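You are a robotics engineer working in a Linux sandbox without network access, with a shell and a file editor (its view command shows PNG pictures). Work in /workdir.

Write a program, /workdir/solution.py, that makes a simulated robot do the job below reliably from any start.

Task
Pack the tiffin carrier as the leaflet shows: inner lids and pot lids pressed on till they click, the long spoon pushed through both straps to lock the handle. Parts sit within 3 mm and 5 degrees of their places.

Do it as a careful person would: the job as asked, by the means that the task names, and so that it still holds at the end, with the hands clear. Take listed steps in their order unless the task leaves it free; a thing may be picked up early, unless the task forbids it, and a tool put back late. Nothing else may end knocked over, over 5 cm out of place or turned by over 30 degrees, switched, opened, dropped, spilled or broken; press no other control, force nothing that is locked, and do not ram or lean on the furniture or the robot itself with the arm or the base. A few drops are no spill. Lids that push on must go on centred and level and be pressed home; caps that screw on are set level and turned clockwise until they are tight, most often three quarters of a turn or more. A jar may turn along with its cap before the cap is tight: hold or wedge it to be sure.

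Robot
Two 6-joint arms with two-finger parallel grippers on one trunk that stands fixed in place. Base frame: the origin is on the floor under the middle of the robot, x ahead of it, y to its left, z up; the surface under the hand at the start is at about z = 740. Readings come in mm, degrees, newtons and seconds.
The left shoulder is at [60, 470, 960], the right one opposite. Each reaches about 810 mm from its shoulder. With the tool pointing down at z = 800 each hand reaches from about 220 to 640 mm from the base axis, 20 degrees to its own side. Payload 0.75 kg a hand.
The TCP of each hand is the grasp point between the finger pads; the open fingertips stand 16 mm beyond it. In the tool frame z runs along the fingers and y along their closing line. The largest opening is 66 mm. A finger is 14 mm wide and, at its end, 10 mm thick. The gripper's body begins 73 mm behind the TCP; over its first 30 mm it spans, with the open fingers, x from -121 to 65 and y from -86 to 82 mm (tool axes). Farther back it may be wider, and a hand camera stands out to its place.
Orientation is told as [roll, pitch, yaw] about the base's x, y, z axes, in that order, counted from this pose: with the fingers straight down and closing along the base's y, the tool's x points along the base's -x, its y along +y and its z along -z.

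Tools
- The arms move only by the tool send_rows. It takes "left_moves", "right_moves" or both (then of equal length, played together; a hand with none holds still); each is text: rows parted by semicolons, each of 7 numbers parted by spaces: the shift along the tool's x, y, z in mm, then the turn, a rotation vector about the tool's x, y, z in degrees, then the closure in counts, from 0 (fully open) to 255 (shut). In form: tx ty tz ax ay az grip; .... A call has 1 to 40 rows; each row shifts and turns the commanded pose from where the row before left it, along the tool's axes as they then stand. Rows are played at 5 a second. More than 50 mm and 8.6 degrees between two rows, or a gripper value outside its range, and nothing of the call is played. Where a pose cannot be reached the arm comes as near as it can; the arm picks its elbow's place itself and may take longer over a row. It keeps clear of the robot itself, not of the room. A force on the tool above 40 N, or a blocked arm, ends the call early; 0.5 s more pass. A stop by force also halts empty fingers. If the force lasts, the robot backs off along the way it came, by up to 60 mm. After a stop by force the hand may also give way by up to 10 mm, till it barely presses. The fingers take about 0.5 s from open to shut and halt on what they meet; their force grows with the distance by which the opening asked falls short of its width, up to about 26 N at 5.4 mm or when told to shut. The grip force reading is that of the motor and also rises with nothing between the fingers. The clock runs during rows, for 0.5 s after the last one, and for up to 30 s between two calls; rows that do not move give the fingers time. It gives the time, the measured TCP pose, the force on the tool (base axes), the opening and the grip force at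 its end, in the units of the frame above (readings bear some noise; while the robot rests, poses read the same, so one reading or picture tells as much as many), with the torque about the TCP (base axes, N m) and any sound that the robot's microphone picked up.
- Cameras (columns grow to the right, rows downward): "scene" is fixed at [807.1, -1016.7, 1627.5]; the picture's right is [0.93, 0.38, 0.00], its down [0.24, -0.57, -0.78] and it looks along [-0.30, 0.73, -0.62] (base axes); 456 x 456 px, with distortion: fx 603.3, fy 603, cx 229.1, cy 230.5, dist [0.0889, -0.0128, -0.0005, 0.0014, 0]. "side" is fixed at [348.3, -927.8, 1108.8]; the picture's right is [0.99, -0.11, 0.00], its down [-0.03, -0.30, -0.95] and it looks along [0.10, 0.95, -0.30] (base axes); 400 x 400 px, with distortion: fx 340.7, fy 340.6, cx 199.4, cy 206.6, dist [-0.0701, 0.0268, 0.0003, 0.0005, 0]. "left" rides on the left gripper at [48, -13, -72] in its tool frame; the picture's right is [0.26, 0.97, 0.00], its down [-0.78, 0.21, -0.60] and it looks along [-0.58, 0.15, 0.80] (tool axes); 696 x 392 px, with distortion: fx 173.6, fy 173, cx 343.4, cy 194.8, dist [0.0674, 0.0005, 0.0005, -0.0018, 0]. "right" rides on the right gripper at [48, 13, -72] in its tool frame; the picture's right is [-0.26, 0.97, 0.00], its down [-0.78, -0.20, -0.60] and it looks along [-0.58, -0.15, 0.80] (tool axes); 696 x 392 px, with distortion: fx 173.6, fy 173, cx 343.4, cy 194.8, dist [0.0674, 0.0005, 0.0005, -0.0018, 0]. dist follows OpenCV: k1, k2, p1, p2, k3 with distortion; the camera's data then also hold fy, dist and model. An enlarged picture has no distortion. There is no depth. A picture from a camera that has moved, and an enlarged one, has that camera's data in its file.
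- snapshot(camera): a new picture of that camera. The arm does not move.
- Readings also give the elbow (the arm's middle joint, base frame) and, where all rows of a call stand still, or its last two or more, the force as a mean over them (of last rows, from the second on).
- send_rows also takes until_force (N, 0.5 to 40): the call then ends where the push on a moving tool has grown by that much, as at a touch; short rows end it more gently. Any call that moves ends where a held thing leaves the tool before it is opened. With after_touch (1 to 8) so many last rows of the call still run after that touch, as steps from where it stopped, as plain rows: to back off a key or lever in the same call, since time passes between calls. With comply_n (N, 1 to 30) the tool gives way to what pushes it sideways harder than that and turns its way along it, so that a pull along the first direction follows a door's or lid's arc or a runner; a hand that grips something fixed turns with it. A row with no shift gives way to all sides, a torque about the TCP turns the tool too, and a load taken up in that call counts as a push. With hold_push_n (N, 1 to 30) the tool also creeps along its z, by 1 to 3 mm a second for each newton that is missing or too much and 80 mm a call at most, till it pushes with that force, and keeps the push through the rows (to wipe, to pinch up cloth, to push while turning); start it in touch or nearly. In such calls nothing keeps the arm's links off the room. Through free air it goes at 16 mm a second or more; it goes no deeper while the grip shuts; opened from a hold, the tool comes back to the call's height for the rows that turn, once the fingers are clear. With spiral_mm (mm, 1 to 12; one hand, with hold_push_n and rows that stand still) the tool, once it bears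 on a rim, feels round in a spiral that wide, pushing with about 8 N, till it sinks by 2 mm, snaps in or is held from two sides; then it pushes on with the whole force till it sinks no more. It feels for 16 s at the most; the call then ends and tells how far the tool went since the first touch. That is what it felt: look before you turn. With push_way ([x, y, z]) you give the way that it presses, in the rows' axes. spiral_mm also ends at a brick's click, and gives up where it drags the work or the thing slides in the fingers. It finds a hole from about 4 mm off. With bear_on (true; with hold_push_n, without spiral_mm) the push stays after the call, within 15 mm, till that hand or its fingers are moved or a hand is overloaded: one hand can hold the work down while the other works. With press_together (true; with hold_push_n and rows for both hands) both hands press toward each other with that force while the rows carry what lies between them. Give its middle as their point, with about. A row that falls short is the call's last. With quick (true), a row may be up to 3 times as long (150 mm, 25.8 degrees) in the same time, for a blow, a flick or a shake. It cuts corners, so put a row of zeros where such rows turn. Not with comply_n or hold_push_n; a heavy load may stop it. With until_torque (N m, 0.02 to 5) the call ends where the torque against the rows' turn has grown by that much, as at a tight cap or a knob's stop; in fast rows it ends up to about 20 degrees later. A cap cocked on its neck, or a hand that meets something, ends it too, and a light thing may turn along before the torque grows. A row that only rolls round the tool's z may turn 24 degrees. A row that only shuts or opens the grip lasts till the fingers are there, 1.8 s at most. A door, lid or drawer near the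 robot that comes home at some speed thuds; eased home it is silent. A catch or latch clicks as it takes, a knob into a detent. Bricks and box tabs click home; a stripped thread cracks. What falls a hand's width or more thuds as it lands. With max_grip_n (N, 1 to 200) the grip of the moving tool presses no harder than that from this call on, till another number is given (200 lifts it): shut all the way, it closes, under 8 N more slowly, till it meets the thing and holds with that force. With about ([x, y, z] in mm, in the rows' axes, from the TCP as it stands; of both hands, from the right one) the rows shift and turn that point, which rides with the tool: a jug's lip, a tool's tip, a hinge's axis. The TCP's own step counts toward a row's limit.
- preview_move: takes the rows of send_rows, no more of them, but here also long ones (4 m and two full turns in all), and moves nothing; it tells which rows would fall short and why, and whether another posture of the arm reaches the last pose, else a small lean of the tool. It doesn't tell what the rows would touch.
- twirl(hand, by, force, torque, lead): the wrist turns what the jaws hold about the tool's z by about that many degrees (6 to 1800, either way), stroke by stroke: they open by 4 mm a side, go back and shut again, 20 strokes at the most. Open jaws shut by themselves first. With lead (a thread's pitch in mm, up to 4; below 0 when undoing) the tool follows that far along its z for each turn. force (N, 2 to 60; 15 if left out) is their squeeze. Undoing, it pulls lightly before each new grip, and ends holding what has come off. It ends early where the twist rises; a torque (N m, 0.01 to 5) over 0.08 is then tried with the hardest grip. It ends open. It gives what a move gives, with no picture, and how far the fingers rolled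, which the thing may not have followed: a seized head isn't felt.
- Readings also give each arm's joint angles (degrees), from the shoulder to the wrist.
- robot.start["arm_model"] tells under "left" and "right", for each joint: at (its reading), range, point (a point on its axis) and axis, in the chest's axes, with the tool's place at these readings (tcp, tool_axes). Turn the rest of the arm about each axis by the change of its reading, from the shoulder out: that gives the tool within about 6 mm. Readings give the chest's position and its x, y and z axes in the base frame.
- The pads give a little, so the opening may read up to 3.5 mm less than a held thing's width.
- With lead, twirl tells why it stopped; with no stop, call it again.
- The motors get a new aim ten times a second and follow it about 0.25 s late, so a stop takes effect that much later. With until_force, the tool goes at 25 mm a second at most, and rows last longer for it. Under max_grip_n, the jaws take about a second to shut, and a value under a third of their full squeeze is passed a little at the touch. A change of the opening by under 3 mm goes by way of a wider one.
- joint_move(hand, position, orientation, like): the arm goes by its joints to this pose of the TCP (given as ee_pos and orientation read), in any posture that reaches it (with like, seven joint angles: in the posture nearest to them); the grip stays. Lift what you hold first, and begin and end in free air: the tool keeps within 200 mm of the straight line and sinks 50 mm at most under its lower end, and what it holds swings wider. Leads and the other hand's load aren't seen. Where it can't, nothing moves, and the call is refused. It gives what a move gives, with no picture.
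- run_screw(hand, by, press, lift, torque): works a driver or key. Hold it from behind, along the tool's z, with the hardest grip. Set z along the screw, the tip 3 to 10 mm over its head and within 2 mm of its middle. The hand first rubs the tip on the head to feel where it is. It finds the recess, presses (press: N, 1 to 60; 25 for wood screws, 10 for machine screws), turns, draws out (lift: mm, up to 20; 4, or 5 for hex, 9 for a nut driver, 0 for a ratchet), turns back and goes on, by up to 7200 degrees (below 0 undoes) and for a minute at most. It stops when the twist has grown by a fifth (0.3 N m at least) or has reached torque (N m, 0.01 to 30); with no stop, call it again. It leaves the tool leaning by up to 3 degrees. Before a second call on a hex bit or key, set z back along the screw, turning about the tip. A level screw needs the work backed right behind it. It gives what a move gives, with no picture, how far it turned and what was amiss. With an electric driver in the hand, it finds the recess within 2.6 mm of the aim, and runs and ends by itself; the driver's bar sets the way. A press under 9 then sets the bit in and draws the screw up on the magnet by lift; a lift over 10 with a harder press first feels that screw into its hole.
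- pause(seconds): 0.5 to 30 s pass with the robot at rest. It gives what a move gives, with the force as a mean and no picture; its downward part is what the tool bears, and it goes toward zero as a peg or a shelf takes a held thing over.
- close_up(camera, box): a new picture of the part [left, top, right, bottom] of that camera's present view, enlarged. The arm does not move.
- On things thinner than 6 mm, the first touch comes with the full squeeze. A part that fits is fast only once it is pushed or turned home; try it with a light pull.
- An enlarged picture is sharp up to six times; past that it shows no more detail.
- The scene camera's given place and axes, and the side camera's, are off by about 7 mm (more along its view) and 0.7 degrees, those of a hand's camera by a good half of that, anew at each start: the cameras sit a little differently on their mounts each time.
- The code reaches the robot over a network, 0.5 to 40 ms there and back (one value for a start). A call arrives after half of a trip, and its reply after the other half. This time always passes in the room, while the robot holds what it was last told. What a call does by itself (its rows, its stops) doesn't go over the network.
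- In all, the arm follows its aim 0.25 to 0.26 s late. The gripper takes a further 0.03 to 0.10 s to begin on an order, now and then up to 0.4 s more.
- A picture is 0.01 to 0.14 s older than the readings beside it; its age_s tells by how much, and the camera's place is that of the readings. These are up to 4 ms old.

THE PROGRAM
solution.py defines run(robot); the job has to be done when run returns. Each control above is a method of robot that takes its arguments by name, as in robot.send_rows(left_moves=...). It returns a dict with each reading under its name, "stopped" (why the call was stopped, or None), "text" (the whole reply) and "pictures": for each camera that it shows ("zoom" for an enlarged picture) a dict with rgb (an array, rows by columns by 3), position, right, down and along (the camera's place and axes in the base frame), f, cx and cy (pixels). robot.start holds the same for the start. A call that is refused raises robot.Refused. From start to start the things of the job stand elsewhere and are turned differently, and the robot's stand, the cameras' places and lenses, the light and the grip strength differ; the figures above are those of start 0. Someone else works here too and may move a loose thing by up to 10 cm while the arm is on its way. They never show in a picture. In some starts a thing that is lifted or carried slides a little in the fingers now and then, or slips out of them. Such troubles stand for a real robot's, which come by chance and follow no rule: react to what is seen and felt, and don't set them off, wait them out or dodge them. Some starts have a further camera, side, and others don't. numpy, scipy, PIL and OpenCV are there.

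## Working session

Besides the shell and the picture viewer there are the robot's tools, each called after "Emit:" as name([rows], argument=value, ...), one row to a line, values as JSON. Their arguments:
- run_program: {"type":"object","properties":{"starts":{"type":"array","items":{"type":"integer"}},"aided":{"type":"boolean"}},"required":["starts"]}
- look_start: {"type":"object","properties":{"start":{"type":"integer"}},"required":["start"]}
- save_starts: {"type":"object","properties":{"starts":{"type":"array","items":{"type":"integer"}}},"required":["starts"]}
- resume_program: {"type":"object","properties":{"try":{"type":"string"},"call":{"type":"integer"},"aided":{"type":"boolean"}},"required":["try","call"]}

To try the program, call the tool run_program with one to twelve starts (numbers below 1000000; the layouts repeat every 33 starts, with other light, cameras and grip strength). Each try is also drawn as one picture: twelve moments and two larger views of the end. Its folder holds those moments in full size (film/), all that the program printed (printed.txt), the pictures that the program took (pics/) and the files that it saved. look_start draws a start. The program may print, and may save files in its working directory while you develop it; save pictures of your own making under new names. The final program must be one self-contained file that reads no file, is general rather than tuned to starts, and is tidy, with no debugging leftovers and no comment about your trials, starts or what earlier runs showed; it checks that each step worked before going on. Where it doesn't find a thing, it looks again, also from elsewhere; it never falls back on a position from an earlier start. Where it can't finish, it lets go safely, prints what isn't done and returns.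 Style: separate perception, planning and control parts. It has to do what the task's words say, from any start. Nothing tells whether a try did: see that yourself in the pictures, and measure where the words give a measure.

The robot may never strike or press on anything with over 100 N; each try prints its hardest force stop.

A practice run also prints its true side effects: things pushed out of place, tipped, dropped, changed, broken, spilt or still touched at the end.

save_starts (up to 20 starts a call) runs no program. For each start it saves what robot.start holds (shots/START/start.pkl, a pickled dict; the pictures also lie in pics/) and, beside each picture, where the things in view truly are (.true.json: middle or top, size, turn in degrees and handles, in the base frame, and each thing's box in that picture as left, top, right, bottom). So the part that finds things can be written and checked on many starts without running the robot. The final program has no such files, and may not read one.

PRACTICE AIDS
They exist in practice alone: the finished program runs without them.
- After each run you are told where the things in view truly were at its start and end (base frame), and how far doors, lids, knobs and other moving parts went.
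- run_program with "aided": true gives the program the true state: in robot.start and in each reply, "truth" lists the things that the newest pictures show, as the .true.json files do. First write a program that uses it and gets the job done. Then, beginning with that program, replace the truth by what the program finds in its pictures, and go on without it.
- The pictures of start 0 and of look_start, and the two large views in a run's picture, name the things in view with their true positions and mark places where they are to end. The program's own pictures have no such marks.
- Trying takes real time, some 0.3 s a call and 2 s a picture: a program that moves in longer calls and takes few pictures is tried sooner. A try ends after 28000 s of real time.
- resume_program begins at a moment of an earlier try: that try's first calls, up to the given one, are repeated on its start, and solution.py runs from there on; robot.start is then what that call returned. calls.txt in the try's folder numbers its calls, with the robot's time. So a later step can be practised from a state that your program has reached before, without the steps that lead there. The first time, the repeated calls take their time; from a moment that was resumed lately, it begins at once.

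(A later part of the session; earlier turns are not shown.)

View /tmp/m.png

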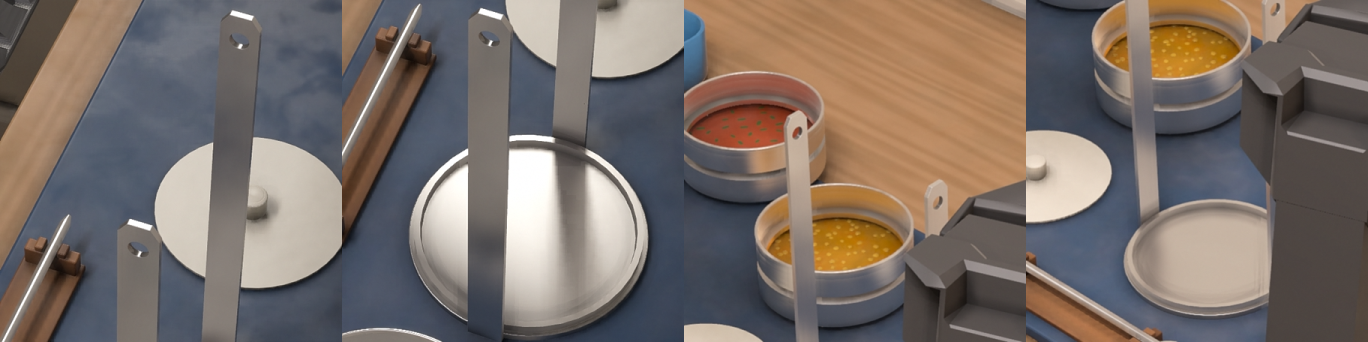

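```bash
cd /workdir; wc -l src/*; cat src/a_geometry.py src/b_things.py
```

```text
  204 src/a_geometry.py
  297 src/b_things.py
  276 src/c_perception.py
  362 src/d_finding.py
  384 src/e_planning.py
  145 src/f_control.py
  471 src/g_job.py
 2139 total
"""Pack the tiffin carrier in the order that its leaflet shows.

The file has five parts: geometry, the models of the things, perception (poses from the hand
cameras), planning (grasps and clear paths), and control (the arms and the job itself).
Lengths are in mm and angles in radians unless a name says degrees; poses are 4 x 4 matrices.
"""
import itertools
from dataclasses import dataclass, field, replace
from functools import lru_cache

import cv2
import numpy as np
from numpy import degrees as deg, radians as rad
from numpy.linalg import inv, norm
from scipy import fft
from scipy.spatial import ConvexHull, cKDTree
from scipy.spatial.transform import Rotation


# ======================================================================================
# Geometry and arm kinematics
# ======================================================================================

def pose(rotation=np.eye(3), place=(0, 0, 0)):
    T = np.eye(4)
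    T[:3, :3], T[:3, 3] = rotation, place
    return T


def shift(x=0.0, y=0.0, z=0.0):
    return pose(place=(x, y, z))


def turn(axis, angle):
    """Turn(s) about the axis 'x', 'y' or 'z'; the angle may be an array."""
    i, j = {"x": (1, 2), "y": (2, 0), "z": (0, 1)}[axis]
    T = np.tile(np.eye(4), np.shape(angle) + (1, 1))
    T[..., i, i] = T[..., j, j] = np.cos(angle)
    T[..., j, i] = np.sin(angle)
    T[..., i, j] = -np.sin(angle)
    return T


def twist(step):
    """The pose of a shift step[:3] with a rotation vector step[3:]."""
    return pose(cv2.Rodrigues(np.array(step[3:], float))[0], step[:3])


def untwist(T):
    return np.r_[T[:3, 3], Rotation.from_matrix(T[:3, :3]).as_rotvec()]


def apply(T, points):
    return np.asarray(points) @ T[:3, :3].T + T[:3, 3]


def unit(v):
    return v / (norm(v, axis=-1, keepdims=True) + 1e-12)


def wrap(angle):
    return (angle + np.pi) % (2 * np.pi) - np.pi


def yaw_of(T):
    return np.arctan2(T[1, 0], T[0, 0])


def lean_of(T):
    """The angle between a pose's z and the vertical."""
    return np.arccos(np.clip(T[2, 2], -1, 1))


def upright(T):
    return shift(*T[:3, 3]) @ turn("z", yaw_of(T))


def at(T, place):
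    """The pose T with its origin put at another place."""
    return pose(T[:3, :3], place)


def levelled(T, like):
    """The pose T turned the shortest way till its z runs along that of another pose."""
    axis = np.cross(T[:3, 2], like[:3, 2])
    return at(twist(np.r_[0, 0, 0, unit(axis) * np.arctan2(norm(axis), T[:3, 2] @ like[:3, 2])]) @ T, T[:3, 3])


def settled(T, seat):
    """The pose T come to rest in a seat's plane."""
    return at(levelled(T, seat), apply(seat, apply(inv(seat), T[:3, 3]) * [1, 1, 0]))


UP = np.array([0.0, 0.0, 1.0])
DOWN = np.diag([-1.0, 1.0, -1.0, 1.0])
SHOULDER = {"left": np.array([60.0, 470.0, 960.0]), "right": np.array([60.0, -470.0, 960.0])}
UPPER_ARM, UPPER_ARM_BEND, FOREARM, HAND = np.hypot(300, 60), np.arctan2(60, 300), 300.0, 200.0
FINGERTIP = 16.0


def tool(heading, tilt, lean=0.0):
    """A tool pointing down, tilted ahead about its closing line and leaned sideways."""
    return turn("z", heading) @ turn("x", lean) @ turn("y", -tilt) @ DOWN


def elbow_of(side, q):
    q = np.asarray(q)
    upper = turn("z", q[..., 0]) @ turn("y", q[..., 1] + UPPER_ARM_BEND)
    return SHOULDER[side] + UPPER_ARM * upper[..., :3, 2]


def forward(side, q):
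    """Tool pose(s) of joint angles."""
    q = np.asarray(q)
    forearm = turn("z", q[..., 0]) @ turn("y", q[..., 1] + q[..., 2])
    T = forearm @ turn("z", q[..., 3]) @ turn("y", q[..., 4]) @ turn("z", q[..., 5])
    T[..., :3, 3] = elbow_of(side, q) + FOREARM * forearm[..., :3, 2] + HAND * T[..., :3, 2]
    return T


def wrist_of(T):
    return T[..., :3, 3] - HAND * T[..., :3, 2]


def inverse(side, T):
    """Joint angles (elbow up) of tool pose(s); the arm stretches towards what is too far."""
    w = wrist_of(T) - SHOULDER[side]
    d = norm(w, axis=-1)
    raised = np.arccos(np.clip((UPPER_ARM**2 + d**2 - FOREARM**2) / (2 * UPPER_ARM * d), -1, 1))
    bent = np.arccos(np.clip((d**2 - UPPER_ARM**2 - FOREARM**2) / (2 * UPPER_ARM * FOREARM), -1, 1))
    q0 = np.arctan2(w[..., 1], w[..., 0])
    q1 = np.arctan2(np.hypot(w[..., 0], w[..., 1]), w[..., 2]) - raised - UPPER_ARM_BEND
    q2 = bent + UPPER_ARM_BEND
    M = np.swapaxes(turn("z", q0) @ turn("y", q1 + q2), -1, -2) @ T
    return np.stack([q0, q1, q2, np.arctan2(M[..., 1, 2], M[..., 0, 2]),
                     np.arccos(np.clip(M[..., 2, 2], -1, 1)),
                     np.arctan2(M[..., 2, 1], -M[..., 2, 0])], -1)


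def jacobian(side, q, point):
    """How a point that rides with the tool moves with each joint."""
    local = inv(forward(side, q)) @ np.r_[point, 1]
    return ((forward(side, q + 1e-5 * np.eye(6)) @ local)[:, :3] - point).T / 1e-5


def blend(A, B, fractions):
    """Poses on the straight way from A to B."""
    f = np.asarray(fractions, float)[:, None]
    w = Rotation.from_matrix(B[:3, :3] @ A[:3, :3].T).as_rotvec()
    T = np.tile(np.eye(4), (len(f), 1, 1))
    T[:, :3, :3] = Rotation.from_rotvec(f * w).as_matrix() @ A[:3, :3]
    T[:, :3, 3] = A[:3, 3] + f * (B[:3, 3] - A[:3, 3])
    return T


def separation(A, B):
    """Distance and angle between two poses."""
    cosine = (np.trace(A[:3, :3].T @ B[:3, :3]) - 1) / 2
    return norm(A[:3, 3] - B[:3, 3]), np.arccos(np.clip(cosine, -1, 1))


def densify(poses, step, angle):
    """The poses with others between them, no more than step and angle apart."""
    out = [poses[0][None]]
    for A, B in zip(poses[:-1], poses[1:]):
        d, a = separation(A, B)
        n = int(max(1, np.ceil(d / step), np.ceil(a / angle)))
        out.append(blend(A, B, np.arange(1, n + 1) / n))
    return np.concatenate(out)


def ring(radius, z, count):
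    a = (np.arange(count) + 0.5) * 2 * np.pi / count
    return np.stack([radius * np.cos(a), radius * np.sin(a), np.full(count, float(z))], 1)


def box(xs, ys, zs):
    return np.array(list(itertools.product(xs, ys, zs)), float)


class Hull:
    """A convex body; a hollow one can be looked into from above."""

    def __init__(self, corners, hollow=False):
        hull = ConvexHull(np.asarray(corners, float))
        self.corners = hull.points[hull.vertices]
        self.planes = np.unique(hull.equations.round(4), axis=0).astype(np.float32)
        self.hollow = hollow

    def distance(self, points):
        """A lower bound of the points' distances; below zero inside."""
        return (points @ self.planes[:, :3].T + self.planes[:, 3]).max(-1)

    def hides(self, eye, points, swell=0.0, short=0.0):
        """Which points have the body, swollen by so many mm, between the eye and a place `short` of them."""
        rays = points - eye
        at_eye = self.planes[:, :3] @ eye + self.planes[:, 3] - swell
        rate = (rays - short * unit(rays)) @ self.planes[:, :3].T + 1e-9
        entries = np.where(rate < 0, -at_eye / rate, 0)
        leave = np.where(rate > 0, -at_eye / rate, 1).min(1)
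        crossed = np.maximum(entries.max(1), 0) < np.minimum(leave, 1)
        if self.hollow:
            crossed &= (self.planes[entries.argmax(1), 2] < 0.99) | (self.distance(points) > -2.2)
        return crossed


# ======================================================================================
# The things: sizes, bodies and grasps
# ======================================================================================
# A round thing has its origin under its middle. The frame's, the handle's and the spoon's x
# runs along the line through the two straps, towards the spoon's bowl.

BOARD_TOP, TABLE_TOP = 750.0, 740.0
BOARD_HALF = np.array([430.0, 175.0])
STRAP_AT, STRAP_HALF, STRAP_TOP, STRAP_HOLE = 61.5, 9.0, 250.0, 236.0
FRAME_FLOOR, TIER_PITCH, TIER_HEIGHT, TIER_FLOOR, TIER_LEDGE = 4.0, 49.0, 54.0, 4.0, 31.0
POT_AT, POT_HEIGHT, POT_PLUG = 26.7, 25.0, 3.0
LID_HEIGHT = 28.0
HANDLE_GRIP = 46.0
SPOON_TIP, SPOON_BOWL, SPOON_DEPTH, SPOON_HOME = -100.0, 78.0, 6.0, 22.0
SPOON_ON_REST = shift(17, 0, 18)


def lathe(profile, spacing=7.0):
    """Points on the surface that a profile of (radius, z) sweeps about z."""
    points = []
    for a, b in zip(np.array(profile[:-1], float), np.array(profile[1:], float)):
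        for f in np.linspace(0, 1, int(norm(b - a) / (1.6 * spacing)) + 2):
            r, z = a + f * (b - a)
            points.append(ring(r, z, int(2 * np.pi * r / spacing) + 4))
    return np.unique(np.concatenate(points).round(2), axis=0)


def span(a, b, spacing=6.0):
    return np.linspace(a, b, int(abs(b - a) / spacing) + 2)


def rings(*levels, count=20):
    """Points on circles of (radius, z)."""
    return np.concatenate([ring(r, z, count) for r, z in levels])


def rod(*levels):
    """Points on circles of (radius, x) about the x axis."""
    return rings(*levels, count=16)[:, [2, 0, 1]]


# An edge is a row of 10: a point, the normals of the two faces that meet there, and how it looks
# (a bead is a rolled rim, which shows as a bright line).
ANY, BEAD, DARK, GREEN, BLUE = range(5)


def outline(corners, look=ANY, spacing=3.5):
    """The edges of a convex body; those that make its silhouette are chosen when it is seen."""
    hull, rows = ConvexHull(corners), []
    normals = hull.equations[:, :3]
    for face, k in itertools.product(range(len(normals)), range(3)):
        other = hull.neighbors[face, k]
        if other > face and normals[face] @ normals[other] < 0.9999:
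            a, b = hull.points[np.delete(hull.simplices[face], k)]
            count = max(1, round(norm(b - a) / spacing))
            rows += [np.r_[a + (i + 0.5) / count * (b - a), normals[face], normals[other], look] for i in range(count)]
    return np.array(rows)


def crease(points, outwards, look=ANY):
    """A level edge that shows from every side, given its points and the way across it at each."""
    return np.c_[points, 0.01 * unit(outwards) + UP, 0.01 * unit(outwards) - UP, np.full(len(points), look)]


def rim(radius, z, count, look=ANY):
    return crease(ring(radius, z, count), ring(1, 0, count), look)


@dataclass(eq=False)
class Grasp:
    """The tool's pose in the thing's axes, and the openings before, in and after the hold."""
    pose: np.ndarray
    open_to: float
    width: float
    free_at: float
    cost: float = 0.0


def fingertips_at(place, tilt, heading=0.0, lean=0.0):
    """The tool pose whose fingertips' lowest corner is level with the place."""
    return shift(*place) @ shift(z=6 * abs(np.sin(tilt))) @ tool(heading, tilt, lean) @ shift(z=-FINGERTIP)


TILTS = rad([-30, -15, 0, 8, 15, 22, 30, 40, 50, 58])


def tilt_cost(tilt):
    """Far tilted, the hand's camera sees a round thing edge on."""
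    return 2.5 * tilt**2 - 3.0 * min(tilt, 0) + 60 * max(tilt - rad(32), 0)**2


def rim_grasps(radius, top, depth, open_to, free_at):
    """Pinches of a wall, reaching so deep below its top."""
    return [Grasp(fingertips_at((radius, way * 0.4 * depth * np.tan(tilt), top - depth), tilt, way * np.pi / 2),
                  open_to, 3.0, free_at, 2 * tilt_cost(tilt)) for tilt in TILTS[:-2] for way in (1, -1)]


def middle_grasps(z, width, open_to, free_at, reach=5.0):
    """Grasps across a round thing's axis, which crosses the pads `reach` behind their tips."""
    return [Grasp(shift(x=reach * np.sin(tilt)) @ fingertips_at((0, 0, z), tilt), open_to, width, free_at,
                  tilt_cost(tilt)) for tilt in TILTS]


def bar_grasps(place, width, open_to, free_at, leans, cost=0.0):
    return [Grasp(shift(*place) @ tool(np.pi, tilt, lean) @ shift(z=-6), open_to, width, free_at,
                  cost + tilt_cost(tilt) + 6 * lean**2)
            for tilt in TILTS[2:-2] for lean in rad(leans)]


@dataclass(eq=False)
class Shape:
    """`turns` is the number of turns about z under which it looks the same; if all (0), so many `samples` are tried."""
    cloud: np.ndarray
    hulls: list
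    edges: np.ndarray
    height: float
    radius: float
    grasps: list = field(default_factory=list)
    turns: int = 0
    samples: int = 36

    def symmetries(self):
        count = self.turns or self.samples
        return turn("z", np.arange(count) * 2 * np.pi / count)

    def leeway(self, sideways, height, lean, yaw):
        """How far off its pose may be, in mm and degrees; what lies on its round shaft may roll."""
        return np.array([sideways, sideways, height, max(lean, 8 * (self.turns == 1)), lean, yaw * (self.turns > 0)])


def tier_shape():
    edges = np.r_[rim(57.3, 53, 96, BEAD), outline(rings((54, 0), (58, 5), (58.4, 53), (57.6, 54.1), count=72), spacing=5)]
    return Shape(lathe([(54, 0), (58, 5), (58, 54)]), [Hull(rings((54, 0), (58.5, 5), (58.5, 54)), hollow=True)],
                 edges, TIER_HEIGHT, 58.5, rim_grasps(57.0, TIER_HEIGHT, 14, 22, 14))


def pot_shape():
    edges = np.r_[rim(23.35, 24.1, 64, BEAD), outline(rings((21.7, 2), (24.3, 24), (23.6, 25.1), count=48))]
    return Shape(lathe([(22.2, 0), (24.5, 25)], 5), [Hull(rings((22.2, 0), (24.5, 25)), hollow=True)],
                 edges, POT_HEIGHT, 24.5, rim_grasps(23.0, POT_HEIGHT, 11, 16, 9), samples=72)


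def lid_shape(radius, low, high, dome_top, knob, top, look):
    """A lid whose rim spans the heights from low to high, with a knob on its dome."""
    cloud = lathe([(radius, 0), (radius, high), (knob, dome_top), (knob, top), (0, top)])
    hulls = [Hull(rings((radius, low), (radius, high), (knob, dome_top))), Hull(rings((knob, dome_top), (knob, top)))]
    edges = outline(rings((radius, low), (radius, high), count=64), look, 6)
    return Shape(cloud, hulls, edges, top, radius, middle_grasps(dome_top + 2.5, 2 * knob, 2 * knob + 20, 2 * knob + 10))


def carrier_lid_shape():
    lid = lid_shape(58, 4, 7, 13.5, 14, LID_HEIGHT, ANY)
    knob = outline(rings((14, 13.5), (14, 26), (12.4, 27.6), count=32), DARK, 2.5)
    return replace(lid, edges=np.r_[lid.edges, rim(58, 7, 64), knob[knob[:, 2] > 14]], samples=90)


def frame_shape():
    sides = [x + np.array([-1.5, 1.5]) for x in (-STRAP_AT, STRAP_AT)]
    straps = [np.r_[box(xs, [-9, 9], [0, STRAP_TOP - 5.5]), box(xs, [-5, 5], [STRAP_TOP])] for xs in sides]
    cloud = np.concatenate([box(xs, [-9, 0, 9], span(7, STRAP_TOP)) for xs in sides] + [lathe([(61, 3), (58, 7)])])
    bore = rod((4.65, 0))
    holes = [np.c_[bore + [x, 0, STRAP_HOLE], np.tile([face, 0, 0], (len(bore), 1)), -unit(bore), np.full(len(bore), ANY)]
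             for xs in sides for x, face in zip(xs, (-1, 1))]
    foot = outline(rings((60.4, 1.8), (60.6, 4), count=64), spacing=6)
    edges = np.concatenate([outline(strap, spacing=6) for strap in straps] + holes + [foot])
    return Shape(cloud, [Hull(strap) for strap in straps], edges, STRAP_TOP, 63, turns=2)


def handle_shape():
    plate, grip = box([-71, 71], [-16, 16], [0, 3]), rod((8, -33), (8, 33)) + [0, 0, HANDLE_GRIP]
    cloud = np.concatenate([box(span(-71, 71), [-16, 0, 16], [3]), box([-46, 46], [-13, 13], span(3, 36)),
                            box(span(-38, 38), [-7, 7], [40, 53])])
    slots = [crease(box([x + side * 2.7], span(-9, 9, 2), [3]), np.array([[side, 0, 0]] * 11))
             for x in (-STRAP_AT, STRAP_AT) for side in (-1, 1)]
    return Shape(cloud, [Hull(plate), Hull(grip)], np.concatenate([outline(plate), outline(grip, DARK, 2.5), *slots]), 54, 73,
                 bar_grasps((17, 0, HANDLE_GRIP), 16, 40, 28, [-30, -15, 0, 15, 30]), turns=2)


def spoon_shape():
    shaft = rod((1, SPOON_TIP), (3, SPOON_TIP + 7), (3, 56))
    bowl = np.r_[ring(1, 0, 32) * [22, 15, 0] + [SPOON_BOWL, 0, 0], [[SPOON_BOWL, 0, -SPOON_DEPTH]]]
    cloud = np.concatenate([box(span(SPOON_TIP, 56), [-3, 3], [3]), bowl])
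    deep, shallow = (bar_grasps((SPOON_BOWL, 0, z), 30, 50, 42, [0], cost=z) for z in (0, 7))
    return Shape(cloud, [Hull(shaft), Hull(bowl)], np.r_[outline(shaft), outline(bowl)], 0, 100, deep + shallow, turns=1)


def rest_shape():
    base = box([-66, 66], [-17, 17], [0, 4])
    cloud = np.concatenate([box(span(-66, 66), [-17, 0, 17], [4]), box([-64, -56, 56, 64], span(-15, 15), [20])])
    return Shape(cloud, [Hull(base)], outline(base), 20, 68, turns=2)


def board_shape():
    slab = box(*(np.outer(BOARD_HALF, [-1, 1])), [TABLE_TOP - BOARD_TOP, 0])
    return Shape(slab, [], outline(slab, BLUE, 12), 0, 0, turns=2)


SHAPES = {
    "frame": frame_shape(), "tier": tier_shape(), "pot": pot_shape(), "handle": handle_shape(),
    "inner lid": lid_shape(53.5, 0, 2, 2, 8, 17, ANY), "pot lid": lid_shape(24.5, POT_PLUG, 6, 6, 7, 20, GREEN),
    "carrier lid": carrier_lid_shape(), "spoon": spoon_shape(), "rest": rest_shape(), "board": board_shape(),
}


@dataclass(eq=False)
class Thing:
    name: str
    kind: str
    pose: np.ndarray
    packed: bool = False
    closed: bool = False

    @property
    def shape(self):
        return SHAPES[self.kind]

    @property
    def place(self):
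        return self.pose[:3, 3]

    def cloud(self):
        return apply(self.pose, self.shape.cloud)


def called(things, name):
    return next((thing for thing in things if thing.name == name), None)


@dataclass
class Step:
    """One step of the leaflet: a thing, its seat in the frame's axes, and the tier or frame that it goes `into`.

    A lid that clicks names the thing that it `closes`.
    """
    name: str
    kind: str
    seat: np.ndarray
    into: str
    closes: str = None


def leaflet():
    rice, dal, rasam, empty, lid = FRAME_FLOOR + TIER_PITCH * np.arange(5)
    pots = empty + TIER_FLOOR
    pot_lids = pots + POT_HEIGHT - POT_PLUG
    return [
        Step("rice tier", "tier", shift(z=rice), "frame"),
        Step("dal tier", "tier", shift(z=dal), "rice tier"),
        Step("dal tier's inner lid", "inner lid", shift(z=dal + TIER_LEDGE), "dal tier", "dal tier"),
        Step("rasam tier", "tier", shift(z=rasam), "dal tier"),
        Step("rasam tier's inner lid", "inner lid", shift(z=rasam + TIER_LEDGE), "rasam tier", "rasam tier"),
        Step("empty tier", "tier", shift(z=empty), "rasam tier"),
        Step("cashew pot", "pot", shift(POT_AT, 0, pots), "empty tier"),
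        Step("spice pot", "pot", shift(-POT_AT, 0, pots), "empty tier"),
        Step("cashew pot's lid", "pot lid", shift(POT_AT, 0, pot_lids), "empty tier", "cashew pot"),
        Step("spice pot's lid", "pot lid", shift(-POT_AT, 0, pot_lids), "empty tier", "spice pot"),
        Step("carrier lid", "carrier lid", shift(z=lid), "empty tier"),
        Step("handle", "handle", shift(z=lid + LID_HEIGHT), "frame"),
        Step("spoon", "spoon", shift(SPOON_HOME, 0, STRAP_HOLE), "frame"),
    ]


@lru_cache(maxsize=None)
def finger_hulls(opening):
    """The two fingers, in the tool's axes."""
    levels = [(FINGERTIP, 6, 0, 3), (0, 11, 0, 10), (-30, 22, 3, 21), (-50, 30, 5, 27), (-73, 26, 5, 28)]
    corners = np.concatenate([box([-w, w], [opening / 2 + a, opening / 2 + b], [z]) for z, w, a, b in levels])
    return [Hull(corners), Hull(corners * [1, -1, 1])]


@lru_cache(maxsize=None)
def jaws_hull(opening):
    """The two fingers with the gap between them."""
    return Hull(np.concatenate([finger.corners for finger in finger_hulls(opening)]))


def finger_edges(opening):
    """The two straight edges of each fingertip that stand against the background in the hand's camera."""
    back, rows = span(2, 18, 2), []
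    for x, y, dx, dy, out in ((5.05, 0.5, 0.157, 0.595, (1, 0.3, 0)), (-5.0, -0.2, -0.46, 0.138, (0, -1, 0))):
        across = unit(np.cross([dx, dy, -1], out))
        outward = unit(np.cross(across, [dx, dy, -1]))
        points = np.c_[x + dx * back, opening / 2 + y + dy * back, FINGERTIP - back]
        rows.append(np.c_[points, np.tile(np.r_[0.01 * outward + across, 0.01 * outward - across, DARK], (len(back), 1))])
    one = np.concatenate(rows)
    return np.r_[one, one * [1, -1, 1, 1, -1, 1, 1, -1, 1, 1]]


@lru_cache(maxsize=None)
def body_hulls(side):
    """The gripper's rail, motor and two cameras, in the tool's axes."""
    camera_y = 13 if side == "right" else -13
    return [Hull(box([-36, 30], [-79, 79], [-100, -73])), Hull(box([-40, 24], [-30, 30], [-200, -100])),
            Hull(box([-120, -38], [-27, 27], [-146, -97])),
            Hull(box([20, 66], [camera_y - 15, camera_y + 15], [-98, -70]))]
```

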